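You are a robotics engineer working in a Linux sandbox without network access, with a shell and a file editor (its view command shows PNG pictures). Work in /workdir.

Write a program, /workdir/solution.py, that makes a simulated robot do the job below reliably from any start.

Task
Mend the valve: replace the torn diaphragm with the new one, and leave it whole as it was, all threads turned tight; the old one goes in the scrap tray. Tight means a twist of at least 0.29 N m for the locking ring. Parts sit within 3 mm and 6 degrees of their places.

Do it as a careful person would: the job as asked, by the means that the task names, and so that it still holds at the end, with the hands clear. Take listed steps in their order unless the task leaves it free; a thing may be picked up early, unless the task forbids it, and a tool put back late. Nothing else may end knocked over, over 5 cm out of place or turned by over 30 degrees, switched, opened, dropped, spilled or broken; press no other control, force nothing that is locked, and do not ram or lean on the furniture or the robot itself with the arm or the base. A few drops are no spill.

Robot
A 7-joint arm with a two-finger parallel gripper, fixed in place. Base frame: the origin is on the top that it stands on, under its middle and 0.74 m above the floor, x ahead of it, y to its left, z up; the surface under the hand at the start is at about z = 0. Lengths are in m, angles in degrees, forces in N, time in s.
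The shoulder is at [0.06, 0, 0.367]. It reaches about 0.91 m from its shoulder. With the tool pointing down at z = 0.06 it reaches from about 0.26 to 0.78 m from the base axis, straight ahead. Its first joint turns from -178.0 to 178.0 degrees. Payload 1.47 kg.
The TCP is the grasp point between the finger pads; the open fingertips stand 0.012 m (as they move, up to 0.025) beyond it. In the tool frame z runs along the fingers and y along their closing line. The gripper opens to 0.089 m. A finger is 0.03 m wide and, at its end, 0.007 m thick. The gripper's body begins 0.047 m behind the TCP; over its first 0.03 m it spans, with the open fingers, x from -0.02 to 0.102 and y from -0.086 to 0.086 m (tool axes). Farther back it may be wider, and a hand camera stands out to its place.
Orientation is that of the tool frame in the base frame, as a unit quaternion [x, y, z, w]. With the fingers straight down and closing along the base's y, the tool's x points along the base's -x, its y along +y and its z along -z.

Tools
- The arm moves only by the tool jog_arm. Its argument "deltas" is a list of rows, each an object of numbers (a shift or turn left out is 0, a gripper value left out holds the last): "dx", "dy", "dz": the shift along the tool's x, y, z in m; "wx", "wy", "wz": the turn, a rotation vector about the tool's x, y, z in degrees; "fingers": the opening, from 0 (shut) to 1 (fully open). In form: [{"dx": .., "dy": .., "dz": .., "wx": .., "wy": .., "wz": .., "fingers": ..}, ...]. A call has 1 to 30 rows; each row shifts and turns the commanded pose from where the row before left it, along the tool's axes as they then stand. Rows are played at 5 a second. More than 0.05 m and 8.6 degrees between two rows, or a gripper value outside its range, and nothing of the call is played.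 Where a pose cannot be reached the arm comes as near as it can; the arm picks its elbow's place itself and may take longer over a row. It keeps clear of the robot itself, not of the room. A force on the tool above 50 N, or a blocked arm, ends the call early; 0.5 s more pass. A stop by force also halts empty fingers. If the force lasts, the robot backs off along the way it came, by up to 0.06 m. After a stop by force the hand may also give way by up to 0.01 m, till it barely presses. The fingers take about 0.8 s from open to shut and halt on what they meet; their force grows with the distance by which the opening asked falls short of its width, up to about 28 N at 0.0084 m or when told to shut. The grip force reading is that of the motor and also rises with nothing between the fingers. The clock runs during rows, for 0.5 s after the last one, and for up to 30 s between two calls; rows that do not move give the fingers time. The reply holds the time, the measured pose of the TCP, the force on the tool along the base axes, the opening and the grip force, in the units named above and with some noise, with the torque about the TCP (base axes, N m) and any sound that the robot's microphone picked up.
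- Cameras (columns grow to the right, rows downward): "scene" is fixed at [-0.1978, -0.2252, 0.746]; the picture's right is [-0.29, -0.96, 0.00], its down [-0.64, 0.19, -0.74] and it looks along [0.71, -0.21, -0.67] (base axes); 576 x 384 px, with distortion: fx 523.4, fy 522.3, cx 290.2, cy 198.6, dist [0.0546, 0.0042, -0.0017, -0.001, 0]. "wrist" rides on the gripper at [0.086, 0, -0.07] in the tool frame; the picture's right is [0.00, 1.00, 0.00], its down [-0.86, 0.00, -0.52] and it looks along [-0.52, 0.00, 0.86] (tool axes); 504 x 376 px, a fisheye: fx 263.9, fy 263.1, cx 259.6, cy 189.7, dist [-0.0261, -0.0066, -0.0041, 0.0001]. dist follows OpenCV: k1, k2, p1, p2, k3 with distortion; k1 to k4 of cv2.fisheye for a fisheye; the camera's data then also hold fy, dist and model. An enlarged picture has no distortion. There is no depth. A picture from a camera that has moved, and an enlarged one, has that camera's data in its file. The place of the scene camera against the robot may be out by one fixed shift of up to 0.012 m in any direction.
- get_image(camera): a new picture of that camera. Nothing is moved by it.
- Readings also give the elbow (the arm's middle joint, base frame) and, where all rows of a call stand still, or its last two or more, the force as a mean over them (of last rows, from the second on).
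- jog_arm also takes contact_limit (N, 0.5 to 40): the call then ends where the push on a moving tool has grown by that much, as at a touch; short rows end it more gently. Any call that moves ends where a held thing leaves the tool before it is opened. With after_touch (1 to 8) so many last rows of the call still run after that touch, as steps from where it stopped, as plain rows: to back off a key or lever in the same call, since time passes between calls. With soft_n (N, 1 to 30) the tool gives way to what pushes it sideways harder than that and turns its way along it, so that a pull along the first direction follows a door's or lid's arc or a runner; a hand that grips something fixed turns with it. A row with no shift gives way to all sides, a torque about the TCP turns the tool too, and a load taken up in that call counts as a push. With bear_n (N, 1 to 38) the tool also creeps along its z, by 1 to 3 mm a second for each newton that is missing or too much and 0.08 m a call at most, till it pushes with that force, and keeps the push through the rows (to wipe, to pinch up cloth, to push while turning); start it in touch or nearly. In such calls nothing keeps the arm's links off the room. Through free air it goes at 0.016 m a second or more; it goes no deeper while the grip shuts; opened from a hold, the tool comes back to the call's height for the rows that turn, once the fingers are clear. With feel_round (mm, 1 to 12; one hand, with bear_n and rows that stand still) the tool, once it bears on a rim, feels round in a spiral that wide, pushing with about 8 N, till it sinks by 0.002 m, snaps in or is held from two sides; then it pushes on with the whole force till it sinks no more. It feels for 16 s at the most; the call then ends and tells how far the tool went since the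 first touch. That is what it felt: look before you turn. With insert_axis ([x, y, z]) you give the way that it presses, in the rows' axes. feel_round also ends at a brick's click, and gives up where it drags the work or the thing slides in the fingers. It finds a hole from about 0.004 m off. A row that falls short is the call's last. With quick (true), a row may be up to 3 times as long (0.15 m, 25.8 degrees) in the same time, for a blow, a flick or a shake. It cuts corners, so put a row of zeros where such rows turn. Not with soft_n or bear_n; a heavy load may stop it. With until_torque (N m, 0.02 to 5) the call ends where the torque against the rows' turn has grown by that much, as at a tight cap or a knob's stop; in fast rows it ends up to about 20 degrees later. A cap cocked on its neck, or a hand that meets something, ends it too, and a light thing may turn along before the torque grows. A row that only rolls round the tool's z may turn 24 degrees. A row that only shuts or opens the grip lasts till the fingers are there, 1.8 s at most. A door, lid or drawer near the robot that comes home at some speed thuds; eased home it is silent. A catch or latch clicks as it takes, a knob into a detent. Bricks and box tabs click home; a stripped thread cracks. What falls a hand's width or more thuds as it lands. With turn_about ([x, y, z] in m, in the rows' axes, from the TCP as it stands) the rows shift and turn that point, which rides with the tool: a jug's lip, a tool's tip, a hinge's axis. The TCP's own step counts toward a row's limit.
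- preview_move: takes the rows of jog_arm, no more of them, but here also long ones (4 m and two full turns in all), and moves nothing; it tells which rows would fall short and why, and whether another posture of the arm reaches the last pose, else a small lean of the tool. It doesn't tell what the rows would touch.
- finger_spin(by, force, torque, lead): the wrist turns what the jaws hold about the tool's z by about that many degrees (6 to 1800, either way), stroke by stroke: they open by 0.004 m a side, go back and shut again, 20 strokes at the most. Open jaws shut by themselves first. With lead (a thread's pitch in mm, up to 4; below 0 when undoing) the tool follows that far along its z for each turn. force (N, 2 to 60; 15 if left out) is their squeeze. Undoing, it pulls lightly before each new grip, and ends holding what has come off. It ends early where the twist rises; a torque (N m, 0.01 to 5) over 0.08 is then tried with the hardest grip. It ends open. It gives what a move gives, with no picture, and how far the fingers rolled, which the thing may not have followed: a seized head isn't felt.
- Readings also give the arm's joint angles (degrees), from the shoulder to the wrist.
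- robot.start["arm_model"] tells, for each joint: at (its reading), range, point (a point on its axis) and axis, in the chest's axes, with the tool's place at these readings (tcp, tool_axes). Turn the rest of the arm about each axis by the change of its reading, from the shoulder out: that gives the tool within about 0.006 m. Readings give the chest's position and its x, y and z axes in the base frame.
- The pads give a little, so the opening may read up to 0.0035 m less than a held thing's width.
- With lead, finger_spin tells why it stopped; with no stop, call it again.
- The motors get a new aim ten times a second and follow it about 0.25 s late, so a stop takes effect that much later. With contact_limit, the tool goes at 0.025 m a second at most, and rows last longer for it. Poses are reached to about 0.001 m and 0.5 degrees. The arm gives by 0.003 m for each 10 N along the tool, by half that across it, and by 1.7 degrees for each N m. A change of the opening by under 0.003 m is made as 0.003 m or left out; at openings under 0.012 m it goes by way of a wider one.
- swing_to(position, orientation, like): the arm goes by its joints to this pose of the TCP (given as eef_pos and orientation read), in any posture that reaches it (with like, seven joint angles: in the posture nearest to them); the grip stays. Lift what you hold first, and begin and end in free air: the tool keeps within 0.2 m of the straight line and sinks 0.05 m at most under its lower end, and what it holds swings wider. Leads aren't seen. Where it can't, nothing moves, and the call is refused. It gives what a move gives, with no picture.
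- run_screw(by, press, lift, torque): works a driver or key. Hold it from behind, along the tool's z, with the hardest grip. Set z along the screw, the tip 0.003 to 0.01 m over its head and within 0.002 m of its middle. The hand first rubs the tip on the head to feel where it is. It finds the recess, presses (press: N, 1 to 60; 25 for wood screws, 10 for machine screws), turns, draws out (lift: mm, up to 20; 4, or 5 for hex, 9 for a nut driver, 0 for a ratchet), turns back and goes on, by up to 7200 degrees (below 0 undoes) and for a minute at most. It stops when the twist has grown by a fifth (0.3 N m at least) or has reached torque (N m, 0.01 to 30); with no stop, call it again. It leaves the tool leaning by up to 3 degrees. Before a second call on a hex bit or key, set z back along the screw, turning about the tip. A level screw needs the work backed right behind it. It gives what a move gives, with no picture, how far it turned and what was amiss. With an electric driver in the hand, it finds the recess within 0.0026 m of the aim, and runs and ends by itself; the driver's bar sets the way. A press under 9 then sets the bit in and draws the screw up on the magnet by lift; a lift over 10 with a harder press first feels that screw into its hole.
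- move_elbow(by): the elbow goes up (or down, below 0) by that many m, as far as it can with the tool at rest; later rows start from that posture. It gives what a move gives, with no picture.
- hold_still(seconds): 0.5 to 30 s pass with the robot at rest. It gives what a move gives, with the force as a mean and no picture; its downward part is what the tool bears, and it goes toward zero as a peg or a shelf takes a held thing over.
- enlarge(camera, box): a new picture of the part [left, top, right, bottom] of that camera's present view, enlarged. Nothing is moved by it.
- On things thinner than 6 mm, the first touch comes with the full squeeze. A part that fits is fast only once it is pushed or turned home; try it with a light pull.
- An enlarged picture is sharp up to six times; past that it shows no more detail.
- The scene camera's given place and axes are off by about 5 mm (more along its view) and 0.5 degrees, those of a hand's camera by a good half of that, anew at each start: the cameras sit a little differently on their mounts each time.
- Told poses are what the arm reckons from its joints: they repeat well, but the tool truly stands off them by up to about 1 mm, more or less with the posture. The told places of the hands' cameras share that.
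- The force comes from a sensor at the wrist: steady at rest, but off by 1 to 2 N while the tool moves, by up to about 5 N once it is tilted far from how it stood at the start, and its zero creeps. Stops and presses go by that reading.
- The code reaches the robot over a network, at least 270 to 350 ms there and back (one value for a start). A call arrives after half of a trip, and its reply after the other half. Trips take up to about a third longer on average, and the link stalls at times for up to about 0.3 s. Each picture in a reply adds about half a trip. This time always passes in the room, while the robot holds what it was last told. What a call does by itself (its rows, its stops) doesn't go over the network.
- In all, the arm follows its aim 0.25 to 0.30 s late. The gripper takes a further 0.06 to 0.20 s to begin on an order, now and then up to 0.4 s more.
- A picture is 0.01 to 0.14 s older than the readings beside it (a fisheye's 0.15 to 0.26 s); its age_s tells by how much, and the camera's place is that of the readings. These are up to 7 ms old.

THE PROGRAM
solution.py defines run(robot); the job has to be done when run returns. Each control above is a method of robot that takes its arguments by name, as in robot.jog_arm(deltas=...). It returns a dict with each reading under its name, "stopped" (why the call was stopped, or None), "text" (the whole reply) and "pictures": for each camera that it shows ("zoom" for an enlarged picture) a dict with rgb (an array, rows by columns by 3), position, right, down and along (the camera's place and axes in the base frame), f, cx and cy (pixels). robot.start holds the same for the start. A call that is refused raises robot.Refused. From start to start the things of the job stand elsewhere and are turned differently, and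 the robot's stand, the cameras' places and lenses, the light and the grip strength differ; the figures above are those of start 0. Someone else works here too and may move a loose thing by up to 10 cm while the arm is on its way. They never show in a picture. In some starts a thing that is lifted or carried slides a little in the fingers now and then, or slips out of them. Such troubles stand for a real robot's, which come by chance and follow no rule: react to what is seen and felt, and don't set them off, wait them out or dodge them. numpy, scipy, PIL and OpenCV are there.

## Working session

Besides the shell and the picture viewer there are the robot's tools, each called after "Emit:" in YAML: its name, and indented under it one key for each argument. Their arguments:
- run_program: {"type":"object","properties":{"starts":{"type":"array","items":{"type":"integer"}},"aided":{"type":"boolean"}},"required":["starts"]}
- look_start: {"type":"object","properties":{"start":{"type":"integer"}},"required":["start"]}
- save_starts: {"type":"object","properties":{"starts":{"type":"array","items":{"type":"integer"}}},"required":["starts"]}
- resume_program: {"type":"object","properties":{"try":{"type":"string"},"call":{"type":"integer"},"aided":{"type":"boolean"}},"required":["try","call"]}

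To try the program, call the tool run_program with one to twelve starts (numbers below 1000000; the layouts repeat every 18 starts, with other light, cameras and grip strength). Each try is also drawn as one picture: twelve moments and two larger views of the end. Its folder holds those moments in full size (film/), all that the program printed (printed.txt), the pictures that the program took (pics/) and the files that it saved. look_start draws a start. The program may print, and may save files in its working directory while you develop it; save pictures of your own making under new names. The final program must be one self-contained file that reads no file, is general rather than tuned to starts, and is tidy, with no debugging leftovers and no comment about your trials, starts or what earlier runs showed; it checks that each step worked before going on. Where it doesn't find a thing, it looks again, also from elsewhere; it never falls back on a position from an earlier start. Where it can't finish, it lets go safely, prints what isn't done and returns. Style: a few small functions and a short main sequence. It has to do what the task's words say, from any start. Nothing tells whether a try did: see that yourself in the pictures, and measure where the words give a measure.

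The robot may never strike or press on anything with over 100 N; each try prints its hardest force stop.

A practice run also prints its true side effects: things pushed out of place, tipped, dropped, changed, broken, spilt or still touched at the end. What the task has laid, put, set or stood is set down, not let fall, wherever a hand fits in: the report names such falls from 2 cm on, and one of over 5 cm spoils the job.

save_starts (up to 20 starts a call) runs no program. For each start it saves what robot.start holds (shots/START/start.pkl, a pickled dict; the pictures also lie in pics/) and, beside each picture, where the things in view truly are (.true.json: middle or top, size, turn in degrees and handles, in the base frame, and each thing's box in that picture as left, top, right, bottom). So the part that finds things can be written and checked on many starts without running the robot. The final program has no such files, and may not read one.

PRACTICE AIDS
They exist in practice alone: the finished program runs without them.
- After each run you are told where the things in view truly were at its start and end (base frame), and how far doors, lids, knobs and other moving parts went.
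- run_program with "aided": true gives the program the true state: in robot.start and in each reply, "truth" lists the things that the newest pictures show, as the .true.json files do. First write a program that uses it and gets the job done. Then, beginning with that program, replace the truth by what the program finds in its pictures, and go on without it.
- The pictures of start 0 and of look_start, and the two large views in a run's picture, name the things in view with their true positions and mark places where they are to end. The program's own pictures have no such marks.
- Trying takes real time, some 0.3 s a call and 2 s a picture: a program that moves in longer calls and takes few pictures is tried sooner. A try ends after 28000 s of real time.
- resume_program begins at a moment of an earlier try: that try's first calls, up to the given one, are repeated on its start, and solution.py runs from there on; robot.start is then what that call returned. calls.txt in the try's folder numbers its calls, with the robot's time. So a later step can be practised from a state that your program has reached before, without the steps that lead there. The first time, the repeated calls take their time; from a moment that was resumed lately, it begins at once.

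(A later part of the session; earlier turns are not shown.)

Emit:
run_program:
  starts: [182,183,184,185,186,187,188,189,190,191,192,193]
  aided: true

```text
start 182: the program ran to its end; ended at 1228 s after 623 calls; force stops 0; side effects: none; picture: runs/039_start182/film.png
truly, at the start (base frame, m): new diaphragm middle [0.271, -0.383, 0.011], turned 173.0 degrees; valve bonnet middle [0.375, -0.304, 0.093], turned -45.0 degrees; locking ring middle [0.375, -0.304, 0.074], turned -45.0 degrees; valve scrap top [0.556, -0.521, 0.004], turned 119.0 degrees; leaflet middle [0.482, -0.086, 0.133], turned -42.0 degrees
truly, at the end (base frame, m): valve bonnet middle [0.375, -0.304, 0.093], turned -41.0 degrees; locking ring middle [0.375, -0.304, 0.074], turned -89.0 degrees; torn diaphragm middle [0.547, -0.503, 0.015], turned -45.0 degrees; valve scrap top [0.556, -0.521, 0.004], turned 119.0 degrees; leaflet middle [0.482, -0.086, 0.133], turned -42.0 degrees; scrap tray middle [0.556, -0.521, 0.012], turned 119.0 degrees
Trying again, as the support plate slipped out of the fingers.
Trying again, as the new diaphragm slipped out of the fingers.
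Trying again, as the locking ring slipped out of the fingers.
The valve is mended.

start 183: the program ran to its end; ended at 1669 s after 496 calls; force stops 0; side effects: none; picture: runs/039_start183/film.png
truly, at the start (base frame, m): new diaphragm middle [0.319, -0.234, 0.011], turned -110.0 degrees; valve bonnet middle [0.375, -0.163, 0.093], turned -45.0 degrees; locking ring middle [0.375, -0.163, 0.074], turned -45.0 degrees; valve scrap top [0.487, -0.381, 0.004], turned -160.0 degrees; leaflet middle [0.529, -0.051, 0.133], turned -39.0 degrees; scrap tray middle [0.487, -0.381, 0.012], turned -160.0 degrees
truly, at the end (base frame, m): new diaphragm middle [0.239, -0.253, 0.011], turned -63.0 degrees; valve bonnet middle [0.375, -0.163, 0.093], turned -45.0 degrees; locking ring middle [0.365, -0.444, 0.03], turned 40.0 degrees; valve scrap top [0.487, -0.381, 0.004], turned -160.0 degrees; leaflet middle [0.529, -0.051, 0.133], turned -39.0 degrees; scrap tray middle [0.487, -0.381, 0.012], turned -160.0 degrees
Trying again, as the locking ring slipped out of the fingers.
Trying again, as the locking ring cannot be found.
Trying again, as the locking ring cannot be found.
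Stopped, as the locking ring cannot be found. Not done: park the locking ring, park the valve bonnet, park the valve spring, park the support plate, scrap the torn diaphragm, fit the new diaphragm, fit the support plate, fit the valve spring, fit the valve bonnet, fit the locking ring.

start 184: the program ran to its end; ended at 764 s after 350 calls; force stops 0; side effects: none; picture: runs/039_start184/film.png
truly, at the start (base frame, m): new diaphragm middle [0.499, -0.553, 0.011], turned -130.0 degrees; valve bonnet middle [0.481, -0.269, 0.093], turned -45.0 degrees; locking ring middle [0.481, -0.269, 0.074], turned -45.0 degrees; valve scrap top [0.693, -0.41, 0.004], turned -45.0 degrees; clay plant pot middle [0.347, 0.304, 0.07], turned -115.0 degrees; leaflet middle [0.703, -0.122, 0.133], turned -47.0 degrees
truly, at the end (base frame, m): new diaphragm middle [0.522, -0.618, 0.011], turned -130.0 degrees; support plate middle [0.315, -0.374, 0.007], turned -45.0 degrees; valve spring middle [0.331, -0.298, 0.007], turned -45.0 degrees; valve bonnet middle [0.241, -0.313, 0.021], turned -64.0 degrees; locking ring middle [0.435, -0.478, 0.012], turned -66.0 degrees; torn diaphragm middle [0.669, -0.399, 0.015], turned -51.0 degrees; valve scrap top [0.694, -0.411, 0.004], turned -45.0 degrees; scrap tray middle [0.694, -0.411, 0.012], turned -45.0 degrees
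Trying again, as the locking ring slipped out of the fingers.
Trying again, as the valve bonnet slipped out of the fingers.
Trying again, as the torn diaphragm slipped out of the fingers.
Trying again, as the arm does not reach there.
Trying again, as the arm does not reach there.
Trying again, as the arm does not reach there.
Stopped, as the arm does not reach there. Not done: fit the new diaphragm, fit the support plate, fit the valve spring, fit the valve bonnet, fit the locking ring.

start 185: the program ran to its end; ended at 1063 s after 570 calls; force stops 0; side effects: none; picture: runs/039_start185/film.png
truly, at the start (base frame, m): new diaphragm middle [0.54, -0.448, 0.011], turned -155.0 degrees; valve bonnet middle [0.481, -0.269, 0.093], turned -45.0 degrees; locking ring middle [0.481, -0.269, 0.074], turned -45.0 degrees; valve scrap top [0.693, -0.41, 0.004], turned -45.0 degrees; leaflet middle [0.687, -0.086, 0.133], turned -50.0 degrees; clay plant pot middle [0.347, 0.304, 0.07], turned -115.0 degrees
truly, at the end (base frame, m): valve bonnet middle [0.481, -0.268, 0.093], turned -45.0 degrees; locking ring middle [0.481, -0.269, 0.074], turned -76.0 degrees; torn diaphragm middle [0.67, -0.401, 0.015], turned -30.0 degrees; valve scrap top [0.694, -0.412, 0.004], turned -45.0 degrees; leaflet middle [0.687, -0.086, 0.133], turned -50.0 degrees; scrap tray middle [0.694, -0.412, 0.012], turned -45.0 degrees
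Trying again, as the support plate slipped out of the fingers.
Trying again, as the torn diaphragm slipped out of the fingers.
Trying again, as the arm does not reach there.
The valve is mended.

start 186: the program ran to its end; ended at 1243 s after 641 calls; force stops 0; side effects: none; picture: runs/039_start186/film.png
truly, at the start (base frame, m): new diaphragm middle [0.442, -0.396, 0.011], turned 119.0 degrees; valve bonnet middle [0.445, -0.233, 0.093], turned -45.0 degrees; locking ring middle [0.445, -0.233, 0.074], turned -45.0 degrees; valve scrap top [0.601, -0.361, 0.004], turned 143.0 degrees; leaflet middle [0.617, -0.043, 0.133], turned -32.0 degrees; scrap tray middle [0.601, -0.361, 0.012], turned 143.0 degrees
truly, at the end (base frame, m): valve bonnet middle [0.446, -0.234, 0.093], turned -41.0 degrees; locking ring middle [0.445, -0.233, 0.074], turned -87.0 degrees; torn diaphragm middle [0.602, -0.357, 0.015], turned -45.0 degrees; valve scrap top [0.601, -0.361, 0.004], turned 143.0 degrees; leaflet middle [0.617, -0.043, 0.133], turned -32.0 degrees; scrap tray middle [0.601, -0.361, 0.012], turned 143.0 degrees
Trying again, as the locking ring slipped out of the fingers.
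Trying again, as the support plate slipped out of the fingers.
Trying again, as the new diaphragm slipped out of the fingers.
The valve is mended.

start 187: the program ran to its end; ended at 1273 s after 661 calls; force stops 0; side effects: none; picture: runs/039_start187/film.png
truly, at the start (base frame, m): new diaphragm middle [0.52, -0.428, 0.011], turned -96.0 degrees; valve bonnet middle [0.41, -0.198, 0.093], turned -45.0 degrees; locking ring middle [0.41, -0.198, 0.074], turned -45.0 degrees; valve scrap top [0.622, -0.34, 0.004], turned -45.0 degrees; leaflet middle [0.477, 0.023, 0.133], turned -35.0 degrees; scrap tray middle [0.622, -0.34, 0.012], turned -45.0 degrees
truly, at the end (base frame, m): valve bonnet middle [0.41, -0.198, 0.093], turned -63.0 degrees; locking ring middle [0.41, -0.198, 0.074], turned -77.0 degrees; torn diaphragm middle [0.626, -0.339, 0.015], turned -45.0 degrees; valve scrap top [0.622, -0.34, 0.004], turned -45.0 degrees; leaflet middle [0.477, 0.023, 0.133], turned -35.0 degrees; scrap tray middle [0.622, -0.34, 0.012], turned -45.0 degrees
Trying again, as the valve bonnet slipped out of the fingers.
Trying again, as the valve spring slipped out of the fingers.
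Trying again, as the support plate slipped out of the fingers.
The valve is mended.

start 188: the program ran to its end; ended at 1663 s after 450 calls; force stops 0; side effects: none; picture: runs/039_start188/film.png
truly, at the start (base frame, m): new diaphragm middle [0.533, -0.365, 0.011], turned 47.0 degrees; valve bonnet middle [0.41, -0.198, 0.093], turned -45.0 degrees; locking ring middle [0.41, -0.198, 0.074], turned -45.0 degrees; valve scrap top [0.361, -0.303, 0.004], turned -57.0 degrees; leaflet middle [0.588, -0.07, 0.133], turned -49.0 degrees; clay plant pot middle [0.276, 0.375, 0.07], turned -115.0 degrees
truly, at the end (base frame, m): new diaphragm middle [0.533, -0.365, 0.011], turned 47.0 degrees; valve bonnet middle [0.41, -0.198, 0.093], turned -45.0 degrees; locking ring middle [0.326, -0.463, 0.03], turned 36.0 degrees; valve scrap top [0.359, -0.305, 0.004], turned -59.0 degrees; scrap tray middle [0.359, -0.305, 0.012], turned -59.0 degrees; leaflet middle [0.588, -0.07, 0.133], turned -49.0 degrees
Trying again, as the locking ring slipped out of the fingers.
Trying again, as the locking ring cannot be found.
Trying again, as the locking ring cannot be found.
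Stopped, as the locking ring cannot be found. Not done: park the locking ring, park the valve bonnet, park the valve spring, park the support plate, scrap the torn diaphragm, fit the new diaphragm, fit the support plate, fit the valve spring, fit the valve bonnet, fit the locking ring.

start 189: the program ran to its end; ended at 1115 s after 628 calls; force stops 0; side effects: valve old was dropped, not set down; picture: runs/039_start189/film.png
truly, at the start (base frame, m): new diaphragm middle [0.354, -0.369, 0.011], turned -10.0 degrees; valve bonnet middle [0.41, -0.198, 0.093], turned -45.0 degrees; locking ring middle [0.41, -0.198, 0.074], turned -45.0 degrees; valve scrap top [0.622, -0.34, 0.004], turned -45.0 degrees
truly, at the end (base frame, m): valve bonnet middle [0.41, -0.199, 0.093], turned -45.0 degrees; locking ring middle [0.41, -0.198, 0.074], turned -90.0 degrees; torn diaphragm middle [0.627, -0.339, 0.015], turned -36.0 degrees; valve scrap top [0.622, -0.34, 0.004], turned -45.0 degrees; leaflet middle [0.468, 0.032, 0.133], turned -56.0 degrees; scrap tray middle [0.622, -0.34, 0.012], turned -45.0 degrees
Trying again, as the locking ring slipped out of the fingers.
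Trying again, as the torn diaphragm slipped out of the fingers.
Trying again, as the support plate slipped out of the fingers.
Trying again, as the valve spring slipped out of the fingers.
Trying again, as the locking ring slipped out of the fingers.
The valve is mended.

start 190: the program ran to its end; ended at 1748 s after 893 calls; force stops 0; side effects: none; picture: runs/039_start190/film.png
truly, at the start (base frame, m): new diaphragm middle [0.415, -0.479, 0.011], turned 57.0 degrees; valve bonnet middle [0.339, -0.269, 0.093], turned -45.0 degrees; locking ring middle [0.339, -0.269, 0.074], turned -45.0 degrees; valve scrap top [0.551, -0.41, 0.004], turned -45.0 degrees; leaflet middle [0.533, -0.099, 0.133], turned -44.0 degrees; clay plant pot middle [0.205, 0.304, 0.07], turned -115.0 degrees
truly, at the end (base frame, m): valve bonnet middle [0.34, -0.269, 0.093], turned -148.0 degrees; locking ring middle [0.339, -0.269, 0.074], turned -68.0 degrees; torn diaphragm middle [0.555, -0.408, 0.015], turned 94.0 degrees; valve scrap top [0.552, -0.41, 0.004], turned -45.0 degrees; leaflet middle [0.533, -0.099, 0.133], turned -44.0 degrees; scrap tray middle [0.552, -0.41, 0.012], turned -45.0 degrees
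Trying again, as the valve spring slipped out of the fingers.
Trying again, as the torn diaphragm slipped out of the fingers.
Trying again, as the new diaphragm slipped out of the fingers.
Trying again, as the valve spring slipped out of the fingers.
Trying again, as the valve bonnet slipped out of the fingers.
Trying again, as the locking ring slipped out of the fingers.
The valve is mended.

start 191: the program ran to its end; ended at 1119 s after 661 calls; force stops 0; side effects: none; picture: runs/039_start191/film.png
truly, at the start (base frame, m): new diaphragm middle [0.499, -0.44, 0.011], turned -176.0 degrees; valve bonnet middle [0.481, -0.269, 0.093], turned -45.0 degrees; locking ring middle [0.481, -0.269, 0.074], turned -45.0 degrees; valve scrap top [0.693, -0.41, 0.004], turned -45.0 degrees; leaflet middle [0.614, -0.038, 0.133], turned -58.0 degrees
truly, at the end (base frame, m): valve bonnet middle [0.48, -0.269, 0.093], turned -39.0 degrees; locking ring middle [0.481, -0.269, 0.074], turned 171.0 degrees; torn diaphragm middle [0.67, -0.399, 0.015], turned -38.0 degrees; valve scrap top [0.693, -0.411, 0.004], turned -45.0 degrees; leaflet middle [0.614, -0.038, 0.133], turned -58.0 degrees; scrap tray middle [0.693, -0.411, 0.012], turned -45.0 degrees
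Trying again, as the locking ring slipped out of the fingers.
Trying again, as the valve bonnet slipped out of the fingers.
Trying again, as the valve spring slipped out of the fingers.
Trying again, as the torn diaphragm slipped out of the fingers.
Trying again, as the valve spring slipped out of the fingers.
The valve is mended.

start 192: the program ran to its end; ended at 1467 s after 835 calls; force stops 0; side effects: none; picture: runs/039_start192/film.png
truly, at the start (base frame, m): new diaphragm middle [0.356, -0.394, 0.011], turned 122.0 degrees; valve bonnet middle [0.375, -0.163, 0.093], turned -45.0 degrees; locking ring middle [0.375, -0.163, 0.074], turned -45.0 degrees; valve scrap top [0.587, -0.304, 0.004], turned -45.0 degrees; leaflet middle [0.591, -0.045, 0.133], turned -44.0 degrees; scrap tray middle [0.587, -0.304, 0.012], turned -45.0 degrees
truly, at the end (base frame, m): valve bonnet middle [0.375, -0.162, 0.093], turned -28.0 degrees; locking ring middle [0.375, -0.163, 0.074], turned -27.0 degrees; torn diaphragm middle [0.588, -0.3, 0.015], turned -45.0 degrees; valve scrap top [0.587, -0.304, 0.004], turned -45.0 degrees; leaflet middle [0.591, -0.045, 0.133], turned -44.0 degrees; scrap tray middle [0.587, -0.304, 0.012], turned -45.0 degrees
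Trying again, as the locking ring slipped out of the fingers.
Trying again, as the valve bonnet slipped out of the fingers.
Trying again, as the support plate slipped out of the fingers.
Trying again, as the valve spring slipped out of the fingers.
The valve is mended.

start 193: the program ran to its end; ended at 1813 s after 491 calls; force stops 0; side effects: none; picture: runs/039_start193/film.png
truly, at the start (base frame, m): new diaphragm middle [0.416, -0.19, 0.011], turned -90.0 degrees; valve bonnet middle [0.304, -0.233, 0.093], turned -45.0 degrees; locking ring middle [0.304, -0.233, 0.074], turned -45.0 degrees; valve scrap top [0.516, -0.375, 0.004], turned -45.0 degrees; leaflet middle [0.554, -0.095, 0.133], turned -39.0 degrees; scrap tray middle [0.516, -0.375, 0.012], turned -45.0 degrees
truly, at the end (base frame, m): new diaphragm middle [0.416, -0.19, 0.011], turned -90.0 degrees; valve bonnet middle [0.303, -0.233, 0.093], turned -45.0 degrees; locking ring middle [0.287, -0.39, 0.03], turned 35.0 degrees; valve scrap top [0.516, -0.375, 0.004], turned -45.0 degrees
Trying again, as the locking ring slipped out of the fingers.
Trying again, as the locking ring cannot be found.
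Trying again, as the locking ring cannot be found.
Stopped, as the locking ring cannot be found. Not done: park the locking ring, park the valve bonnet, park the valve spring, park the support plate, scrap the torn diaphragm, fit the new diaphragm, fit the support plate, fit the valve spring, fit the valve bonnet, fit the locking ring.
```

```bash
cd /workdir; ls; ls runs | tail -20; wc -l my/core.py; cat my/nsum.sh; cat my/build.sh; cat my/anywhere.py
```

```text
my
pics
runs
shots
solution.py
start0
036_start176
036_start177
036_start178
036_start179
036_start180
036_start181
037_start205
038_start205
039_start182
039_start183
039_start184
039_start185
039_start186
039_start187
039_start188
039_start189
039_start190
039_start191
039_start192
039_start193
1162 my/core.py
#!/bin/bash
for d in "$@"; do echo; echo -n "== $d"; grep -E "INJECT|FOUND|STANDUP|TROUBLE" $d/log.txt | grep -v slipped | sed -E 's/(valve|support|locking) //; s/ diaphragm//; s/^(FOUND [a-z]+ [0-9]+) \[[^]]*\]/\1/; s/bearing -?[0-9]+ //; s/\.[0-9]([] ])/\1/g; s/^STANDUP.*/SU/; s/^FOUND/F/; s/tilt /t/; s/^TROUBLE/T/; s/ call [0-9]+//' | awk '/^INJECT/{printf "\n%s", substr($0,8); next}{printf " | %s", $0}' | cut -c1-${W:-420}; done
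#!/bin/bash
# usage: my/build.sh 'extra python'
cd /workdir; cat my/core.py my/dev.py > solution.py; echo "$1" >> solution.py; python3 -c "import solution"; rm -f log.txt
P_SLIP=0.3; _PLAN={}
def _inject(k):
    b=_B[0]; h=b.arm.held if b else None; rows=k['deltas']
    if not h or set(k)-{'deltas','contact_limit'}: return k
    if _RNG[0] is None: _RNG[0]=np.random.default_rng(int(abs(b.valve[0])*1e7)+int(abs(b.arm.mount[0])*1e8))
    rg=_RNG[0]; key=(h.name,_STEP[0])
    if key not in _PLAN: _PLAN[key]=rg.uniform(0.015,0.36) if rg.random()<P_SLIP else 1e9
    for i,r in enumerate(rows):
        L=np.linalg.norm([r.get(a,0) for a in('dx','dy','dz')])
        if L>_PLAN[key]:
            f=_PLAN[key]/L; _PLAN[key]=1e9; up=b.arm.tool.rot.inv().apply(UP*0.025)
            out=[dict(q) for q in rows[:i]]+[{a:v*f for a,v in r.items()},{'fingers':min(1,(h.width+0.008)/0.089)},{},dict(dx=up[0],dy=up[1],dz=up[2]),{},{},{'fingers':0}]
            _log('INJECT',h.name,_STEP[0],'down' if r['dz']>0.7*L else 'up' if r['dz']<-0.7*L else 'carry',f'{i}/{len(rows)}','call',_N[0]); return dict(deltas=out)
        _PLAN[key]-=L
    return k
```

```bash
cd /workdir; sed -n 1,420p my/core.py
```

```text
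"""Mend the valve: take it apart, scrap the torn diaphragm, and rebuild it round the new one.

All parts are round. They are located by drawing their known shapes onto the edges in the hand
camera's pictures. Lengths are in m and angles in degrees, unless a comment says otherwise.
"""
from contextlib import suppress
from dataclasses import dataclass

import cv2
import numpy as np
from scipy.optimize import least_squares
from scipy.spatial.transform import Rotation as Rot

MM = 0.001
UP = np.array([0.0, 0.0, 1.0])
FLAT = np.array([1.0, 1.0, 0.0])


class Trouble(Exception):
    """A step did not work."""


# ---------------------------------------------------------------- geometry

def unit(v):
    return v / np.maximum(np.linalg.norm(v, axis=-1, keepdims=True), 1e-12)


def apart(a, b):
    """The level distance between points."""
    return np.linalg.norm((a - b) * FLAT, axis=-1)


def heading(angle):
    return np.stack([np.cos(np.radians(angle)), np.sin(np.radians(angle)), 0.0 * angle], -1)


def bearing(v):
    return np.degrees(np.arctan2(v[1], v[0]))


def grid(half, step):
    """A level square of points round the origin."""
    s = np.arange(-round(half / step), round(half / step) + 1) * step
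    return np.dstack([*np.meshgrid(s, s), np.zeros((len(s), len(s)))])


class Pose:
    """The place of a part's foot, or of the TCP, and how it is turned."""

    def __init__(self, pos, rot=Rot.identity()):
        self.pos, self.rot = np.array(pos, float), rot
        self.axis = rot.apply(UP)
        self.tilt = np.degrees(np.arccos(np.clip(self.axis[2], -1, 1)))

    def world(self, points):
        return points @ self.rot.as_matrix().T + self.pos

    def local(self, points):
        return (points - self.pos) @ self.rot.as_matrix()

    def __mul__(self, other):
        return Pose(self.world(other.pos), self.rot * other.rot)

    def inv(self):
        return Pose(self.local(np.zeros(3)), self.rot.inv())


# ---------------------------------------------------------------- shapes

class Turned:
    """A body of revolution, given by closed sections of (radius, height) in mm."""
    vagueness = 0.003   # by what share it may look larger or smaller than it is
    shows_tilt = True   # whether its outline tells a small tilt
    proof = 0.5         # the share of its outline that a picture must bear out

    def __init__(self, *sections):
        self.sections = [np.array(s) * MM for s in sections]
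        r, z = self.corners = np.vstack(self.sections).T
        self.radius, self.height, self.waist = r.max(), z.max(), z[r == r.max()].mean()
        solid = np.zeros((700, 400), np.uint8)
        for section in self.sections:
            cv2.fillPoly(solid, [np.round(section * 1e4 + [0, 100]).astype(np.int32)], 1)
        self.solid = cv2.erode(solid, np.ones((5, 5))) > 0
        rows, columns = np.nonzero(solid)
        mass_height = np.average(rows - 100, weights=columns) / 1e4
        self.topples = np.degrees(np.arctan2(self.radius, mass_height))     # from this tilt on

    def holds(self, p):
        r = np.minimum(np.hypot(p[..., 0], p[..., 1]) * 1e4, 399)
        return self.solid[np.clip(p[..., 2] * 1e4 + 100, 0, 699).astype(int), r.astype(int)]

    def middle(self, pose):
        return pose.world(self.height / 2 * UP)

    def dip(self, tilt):
        """How far it reaches below the middle of its foot when tilted."""
        r, z = self.corners
        return np.max(r * np.sin(np.radians(tilt)) - z * np.cos(np.radians(tilt)))

    def resting(self, spot, tilt, towards):
        """Its pose on the table with its axis tilted towards a bearing."""
        return Pose(spot + self.dip(tilt) * UP, Rot.from_rotvec(tilt * heading(towards + 90), degrees=True))

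    def edges(self, eye, gap):
        """Points and directions along the rims, and along the flanks' outlines as seen from eye."""
        points, along = [], []
        for section in self.sections:
            for (r, z), (r1, z1) in zip(section, np.roll(section, -1, 0)):
                out = heading(np.linspace(0, 360, int(2 * np.pi * r / gap), endpoint=False))
                points.append(r * out + z * UP)
                along.append(np.cross(UP, out))
                if min(r, r1) > 0 and abs(z1 - z) > gap:
                    cos = (r + (r1 - r) * (eye[2] - z) / (z1 - z)) / apart(eye, 0)
                    share = np.arange(gap / 2, abs(z1 - z), gap)[:, None] / abs(z1 - z)
                    for side in (-1, 1) if abs(cos) < 1 else ():
                        out = heading(bearing(eye) + side * np.degrees(np.arccos(cos)))
                        flank = (r1 - r) * out + (z1 - z) * UP
                        points.append(r * out + z * UP + share * flank)
                        along.append(0 * share + unit(flank))
        return np.vstack(points), np.vstack(along)


class Coil(Turned):
    """A coil spring, sizes in mm: a tube that shows its two flat end turns, and from the side all four."""
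    vagueness, shows_tilt, proof = 0.03, False, 0.45

    def __init__(self, radius, wire, height):
        inner, outer = radius - 0.6 * wire, radius + 0.6 * wire
        super().__init__([(inner, wire), (outer, wire), (outer, height - wire), (inner, height - wire)])
        self.mid, self.wire = radius * MM, wire * MM
        self.radius, self.height = self.mid + self.wire, height * MM

    def edges(self, eye, gap):
        turn = self.mid * heading(np.arange(0, 360, np.degrees(gap / self.mid)))
        count = 2 if abs(eye[2]) > apart(eye, 0) else 4
        line = np.vstack([turn + z * UP for z in np.linspace(self.wire, self.height - self.wire, count)])
        along = unit(np.cross(UP, line))
        side = self.wire * unit(np.cross(along, line - eye))
        return np.vstack([line + side, line - side]), np.vstack([along, along])


class Squeezed:
    """A soft shape, narrowed along its y by the fingers."""
    vagueness, shows_tilt = 0.03, True

    def __init__(self, shape, factor):
        self.shape, self.scale = shape, np.array([1, factor, 1])

    def holds(self, p):
        return self.shape.holds(p / self.scale)

    def edges(self, eye, gap):
        points, along = self.shape.edges(eye / self.scale, gap)
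        return points * self.scale, unit(along * self.scale)


class Jaws:
    """The two fingers at some opening, in the tool's frame."""

    def __init__(self, opening):
        self.opening = opening
        self.tip = np.interp(opening, [0, 0.018, 0.04, 0.062, 0.089], [0.025, 0.0257, 0.0247, 0.021, 0.0125])

    def holds(self, p):
        beside, behind = abs(p[..., 1]) - self.opening / 2, self.tip - p[..., 2]
        return (abs(p[..., 0]) < 0.015) & (behind > 0) & (beside > 0) & (beside < 0.008 + 0.008 * (behind > 0.016))


@dataclass(eq=False)
class Part:
    name: str
    shape: Turned
    width: float    # between the fingers that hold it
    opening: float  # of the fingers that go round it
    tips: float     # height of the fingertips over its foot
    seat: float     # height of its foot over the valve's seat, when fitted
    mouth: float    # that height where it begins to go on
    toppled: tuple  # the tilts at which it may lie after a fall
    likeness: float  # from which a picture from high above leaves no doubt that it shows the part


def raised(section, by):
    return [(r, z + by) for r, z in section]


DIAPHRAGM_SECTION = [(0, 0), (19.3, 0), (20.55, 1), (20.55, 4), (6, 4), (6, 20.5), (4.5, 22), (0, 22)]
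PLATE_SECTION = [(6.3, 0), (19.45, 0), (19.45, 3), (9, 3), (9, 14), (6.3, 14)]
RING_SECTION = [(26.5, 0), (28.5, 0), (28.5, 23), (27.5, 24), (20.9, 24), (20.9, 15), (26.5, 15)]
BONNET_SECTION = [(0, 0), (25.35, 0), (25.35, 5), (20, 5), (19, 17), (16, 20), (12.95, 20), (12.95, 25.5),
                  (12.95, 33.9), (12.95, 39.4), (11.45, 41), (5, 41), (1.9, 41), (0, 41)]
BODY = Turned([(0, -4), (25.3, -4), (25.3, 6), (22.4, 6), (21.4, 5), (21.4, 0), (9, 0), (6.9, 0), (0, 0)])
WHOLE_VALVE = Turned(raised(BONNET_SECTION, 6), raised(RING_SECTION, -4))

TORN = Part('torn diaphragm', Turned(DIAPHRAGM_SECTION), 0.010, 0.028, 0.009, 0.0, 0.006, (131,), 1.0)
NEW = Part('new diaphragm', Turned(DIAPHRAGM_SECTION), 0.010, 0.028, 0.009, 0.0, 0.006, (131,), 0.9)
PLATE = Part('support plate', Turned(PLATE_SECTION), 0.018, 0.032, 0.005, 0.004, 0.022, (133, 180), 0.85)
SPRING = Part('valve spring', Coil(11.25, 0.8, 14), 0.0248, 0.038, 0.002, 0.007, 0.020, (90,), 0.66)
BONNET = Part('valve bonnet', Turned(BONNET_SECTION), 0.026, 0.044, 0.021, 0.006, 0.022, (110,), 0.82)
RING = Part('locking ring', Turned(RING_SECTION), 0.0595, 0.076, 0.002, -0.004, 0.012, (90, 180), 0.88)

STACK = [NEW, TORN, PLATE, SPRING, BONNET, RING]

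# What each part has to be centred on as it goes in; None is the valve's body.
GUIDES = {NEW: [None], PLATE: [NEW], SPRING: [NEW, PLATE], BONNET: [None], RING: [None, BONNET]}

STEM = 0.012
SEAT_HEIGHT = 0.066     # of the valve's seat over the table
PIPE_HEIGHT = 0.042     # of the pipe's axis
BOARD_HEIGHT = 0.014
THREAD, PITCH = 0.006, 0.0025
TIGHT = 0.4             # N m, with a margin over the 0.29 asked
TRAY_SIZE, TRAY_RIM, TRAY_FLOOR = np.array([0.10, 0.13]), 0.024, 0.004
TOPPLED = 20            # the tilt from which a part has to be stood up before it can be taken
LEANING = (10, 20, 30, 40, 55, 70, 85, 100, 115, 150, 165)  # tilts of a part that has fallen against something
SHOULDER = np.array([0.06, 0.0, 0.367])
LOOKOUT = 0.34          # a height of the TCP that clears all that stands on the table


def covers(upper, lower):
    """Whether the one part can come to sit on or round the other."""
    return STACK.index(upper) > STACK.index(lower) and upper is not TORN


# ---------------------------------------------------------------- seeing

class View:
    """A picture with its camera; mount is the camera's shift and turn (rad) off its told place."""

    def __init__(self, picture, mount=np.zeros(6)):
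        self.picture = picture
        axes = np.array([picture['right'], picture['down'], picture['along']]).T
        self.eye = picture['position'] + axes @ mount[:3]
        self.axes = axes @ Rot.from_rotvec(mount[3:]).as_matrix()
        self.rgb = cv2.GaussianBlur(picture['rgb'].astype(np.float32), (0, 0), 0.8)

    def project(self, points):
        lens, q = self.picture, (points - self.eye) @ self.axes
        xy = q[..., :2] / np.maximum(q[..., 2:], MM)
        if lens.get('model') == 'fisheye':
            angle = np.arctan(np.linalg.norm(xy, axis=-1, keepdims=True))
            xy = unit(xy) * angle * np.polyval([*lens['dist'][::-1], 1], angle ** 2)
        return (xy * [lens['f'], lens.get('fy', lens['f'])] + [lens['cx'], lens['cy']]).astype(np.float32)

    def sample(self, points, image=None):
        """The colours at a table of points; black outside the picture."""
        return cv2.remap(self.rgb if image is None else image, self.project(points), None, cv2.INTER_LINEAR)

    def shows(self, points):
        uv = self.project(points)
        return ((uv > 2) & (uv < np.array(self.rgb.shape[1::-1]) - 3)).all(-1)

    def pixel(self, point):
        """The size of a pixel at that point."""
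        side = unit(np.cross(self.axes[:, 1], point - self.eye))
        return MM / np.linalg.norm(self.project(point + MM * side) - self.project(point))

    def edge_map(self, blur):
        """The edges' directions as doubled angles, about 1 long on any clear edge."""
        gx, gy = (cv2.Sobel(self.rgb, cv2.CV_32F, *order, scale=1 / 8) for order in ((1, 0), (0, 1)))
        noise = (0.03 * (self.rgb.mean(2) + 40)) ** 2
        doubled = np.dstack([(gx * gx - gy * gy).sum(2), (2 * gx * gy).sum(2)])
        return cv2.GaussianBlur(doubled / ((gx * gx + gy * gy).sum(2) + noise)[..., None], (0, 0), blur)


def outline(view, shape, pose, others, gap):
    """The shape's edges that neither it nor the other (shape, pose) pairs hide from the camera."""
    points, along = shape.edges(pose.local(view.eye), gap)
    points, along = pose.world(points), pose.rot.apply(along)
    rays = points[:, None] + unit(view.eye - points)[:, None] * np.arange(0.4, 60, 0.7)[:, None] * MM
    seen = np.ones(len(points), bool)
    for solid, place in [(shape, pose), *others]:
        seen &= ~solid.holds(place.local(rays)).any(1)
    return points[seen], along[seen]


def match(view, edge_map, shape, pose, shifts, others=()):
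    """How well the shape's outline runs along the picture's edges at each shift from the pose."""
    points, along = outline(view, shape, pose, others, 3 * MM)
    if len(points) < 10:
        return np.zeros(len(shifts))
    u, v = unit(view.project(points + MM * along) - view.project(points)).T
    return (view.sample(points + shifts[:, None], edge_map) * np.c_[v * v - u * u, -2 * u * v]).sum(2).mean(1)


def nearest_edges(view, points, along, reach):
    """For each outline point: the way across it, how far that way the picture has an edge, and how clear."""
    across = unit(np.cross(along, points - view.eye))
    step = 0.7 * view.pixel(points.mean(0))
    s = np.arange(-int(reach / step) - 2, int(reach / step) + 3) * step
    line = points[:, None] + across[:, None] * s[:, None]
    colour = np.mean([view.sample(line + along[:, None] * step * k) for k in (-2, 0, 2)], 0)
    slope = np.linalg.norm(colour[:, 2:] - colour[:, :-2], axis=2)
    before, peak, after, s = slope[:, :-2], slope[:, 1:-1], slope[:, 2:], s[2:-2]
    contrast = peak / (colour[:, 2:-2].mean(2) + 40)
    contrast *= (peak >= before) & (peak > after) & (contrast > 0.03) & view.shows(points)[:, None]
    best = np.arange(len(points)), (np.minimum(contrast, 0.3) ** 0.7 * np.exp(-(s / reach) ** 2)).argmax(1)
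    nudge = (after - before)[best] / np.maximum(2 * (2 * peak - before - after)[best], 1e-6)
    return across, s[best[1]] + step * np.clip(nudge, -1, 1), np.minimum(contrast[best] / 0.1, 1)


def locate(view, shape, guess, side, rise, tilt, others=()):
    """Draw the shape's outline onto the picture's edges, from a guess that may be out by about side,
    rise and tilt. Returns the pose and the share of its outline that the picture bears out."""
    tilt = np.radians(tilt if shape.shows_tilt or guess.tilt > TOPPLED else 0.1)
    doubt = np.array([side, side, rise, tilt, tilt, shape.vagueness])
    scale = max(MM, 3 * view.pixel(guess.pos))
    levels = np.arange(-int(rise / scale), int(rise / scale) + 1)[:, None] * 2 * scale * UP
    shifts = (grid(2 * side, scale / 2).reshape(-1, 1, 3) + levels).reshape(-1, 3)
    scores = match(view, view.edge_map(0.3 * scale / view.pixel(guess.pos)), shape, guess, shifts, others)
    moved = np.r_[shifts[np.argmax(scores - 0.004 * ((shifts / doubt[:3]) ** 2).sum(1))], 0, 0, 0]
    for reach in scale * np.array([1.3, 1.0, 0.7, 0.5, 0.4]):
        pose = Pose(guess.pos + moved[:3], guess.rot * Rot.from_rotvec([*moved[3:5], 0]))
        points, along = outline(view, shape, pose, others, 1.2 * MM)
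        if len(points) < 20:
            return pose, 0.0
        across, offset, clear = nearest_edges(view, points, along, reach)
        swell = (across * (points - points.mean(0))).sum(1)
        slopes = np.c_[across, guess.rot.inv().apply(np.cross(points - pose.pos, across))[:, :2], swell]
        wanted = offset + slopes[:, :5] @ moved[:5]
        for _ in range(5):
            weight = clear / (1 + (2 * (wanted - slopes @ moved) / reach) ** 2) ** 2
            pull = slopes.T * weight * 300 / len(points) / reach ** 2
            moved = np.linalg.solve(pull @ slopes + np.diag(doubt ** -2), pull @ wanted)
    pose = Pose(guess.pos + moved[:3], guess.rot * Rot.from_rotvec([*moved[3:5], 0]))
    return pose, np.mean(clear * (abs(wanted - slopes @ moved) < reach / 2))


def candidates(view, shape, rests, half=0.0, tile=0.06):
    """Poses of the shape in a square round each of the poses in which it may rest, the likeliest first."""
    shifts, found = grid(tile / 2, 2 * MM).reshape(-1, 3), []
    edge_map = view.edge_map(max(MM / view.pixel(rests[0].pos), 0.3))
    for rest in rests:
        for middle in filter(view.shows, rest.pos + grid(half, tile).reshape(-1, 3)):
            scores = match(view, edge_map, shape, Pose(middle, rest.rot), shifts)
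            found.append((scores.max(), Pose(middle + shifts[scores.argmax()], rest.rot)))
    return [pose for _, pose in sorted(found, key=lambda entry: -entry[0])]


def lumps(view, middle, radius, known):
    """Spots round a middle where a thing of that radius lies on its own, apart from the known
    cylinders (middle of the top, radius); the likeliest first."""
    step, level = 2 * MM, 0.008
    cells = grid(0.22, step) + middle + level * UP
    grey = np.log(view.rgb.mean(2) + 40)
    detail = np.clip(abs(grey - cv2.GaussianBlur(grey, (0, 0), 1.5)) / 0.02 - 0.5, 0, 1)
    detail = view.sample(cells, cv2.GaussianBlur(detail, (0, 0), 1)) * (apart(cells, view.eye) < 0.29)
    for top, wide in known:
        for z in (0, top[2]):
            detail *= apart(cells + (view.eye - cells) * (z - level) / (view.eye[2] - level), top) > wide + 3 * MM
    inner, outer = (cv2.GaussianBlur(detail, (0, 0), scale * radius / step) for scale in (0.6, 1.5))
    score = inner - 1.5 * outer
    peaks = (score == cv2.dilate(score, np.ones([int(2 * radius / step)] * 2))) & (score > 0.04)
    return cells[peaks][np.argsort(-score[peaks])] * FLAT


def stands_out(view, shape, pose):
    """How much better the outline runs along the picture's edges at the pose than anywhere beside it."""
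    shifts = np.vstack([0 * UP, 1.5 * shape.radius * heading(np.arange(0.0, 360, 5))])
    here, *beside = match(view, view.edge_map(0.6 * MM / view.pixel(pose.pos)), shape, pose, shifts)
    return here - max(beside)


def right_colour(view, part, pose):
    """The flat parts are alike in shape, but the plate is pale, and the new diaphragm is dark with a blue stem."""
    flange = pose.world(0.015 * heading(np.arange(0.0, 360, 15)) + 0.002 * UP)
    shade = np.median(view.sample(flange[None])) / np.median(view.rgb)
    red, _, blue = np.median(view.sample(pose.world(grid(2 * MM, MM) + 0.02 * UP)), (0, 1))
    if part in (NEW, TORN) and pose.tilt < TOPPLED:
        return (blue > 1.4 * red) == (part is NEW)
    return shade > 0.5 if part is PLATE else shade < 0.85 or part is not NEW


def lying_poses(view, part, spot, others):
    """The poses in which the picture shows the part standing, lying or leaning near a spot, with their likeness."""
    shape, fits = part.shape, {}
    handicaps = {tilt: 0.2 for tilt in LEANING if shape.shows_tilt} | {tilt: 0 for tilt in part.toppled} | {0: 0.05}
    for tilt, handicap in handicaps.items():
        rests = [shape.resting(spot, tilt, towards) for towards in np.arange(0.0, 360, 15 if tilt % 180 else 360)]
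        for guess in candidates(view, shape, rests, tile=0.084)[:2 if handicap else 4]:
            pose, share = locate(view, shape, guess, 2 * MM, 2 * MM, 8 if tilt else 1, others)
            sunk = max(spot[2] + shape.dip(pose.tilt) - pose.pos[2] - 0.5 * MM, 0)
            likeness = share + stands_out(view, shape, pose) - handicap - 80 * sunk
            if likeness > 0.75 * part.likeness and right_colour(view, part, pose):
                fits[pose] = likeness
    return fits


def find_tray(view, near):
    """The red tray's middle, with x along its short side; None if the picture doesn't show it."""
    step = 2 * MM
    cells = grid(0.45, step) + near * FLAT + TRAY_RIM / 2 * UP
    red, green, blue = np.moveaxis(view.sample(cells), 2, 0)
    mask = ((red > 2 * green + 5) & (red > 1.6 * blue)).astype(np.uint8)
    mask = cv2.morphologyEx(mask, cv2.MORPH_OPEN, np.ones((3, 3)))
    for contour in cv2.findContours(mask, cv2.RETR_EXTERNAL, cv2.CHAIN_APPROX_SIMPLE)[0]:
        (x, y), size, angle = cv2.minAreaRect(contour)
        if (abs(np.sort(size) * step - TRAY_SIZE) < 0.018).all():
            middle = (cells[0, 0] + [x * step, y * step, 0]) * FLAT + TRAY_FLOOR * UP
            return Pose(middle, Rot.from_euler('z', angle + 90 * (size[0] > size[1]), degrees=True))


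def pipe_bearing(view, valve):
    """The direction through the valve in which the picture has a white line on a darker ground."""
    angles = np.arange(0.0, 180.0)
    lengths = np.r_[np.arange(-0.1, -0.055, 0.004), np.arange(0.055, 0.1, 0.004)]
    lines = valve * FLAT + PIPE_HEIGHT * UP + heading(angles)[:, None] * lengths[:, None]
    white = [view.sample(lines + heading(angles + 90)[:, None] * side).min(2).mean(1) for side in (-0.02, 0, 0.02)]
    return angles[np.argmax(2 * white[1] - white[0] - white[2])]


def clutter(view, spot):
    """The share of the table round a spot that doesn't look bare."""
    colour = view.sample(spot + grid(0.04, 0.004)) + 10
    table = np.median(view.rgb, (0, 1)) + 10
    shade = np.log(colour / table)
    stained = np.ptp(shade, axis=2) > 0.25
    edged = np.hypot(*np.gradient(shade.mean(2))) > 0.08
    return np.mean(stained | edged | (shade.mean(2) < -0.8))
```

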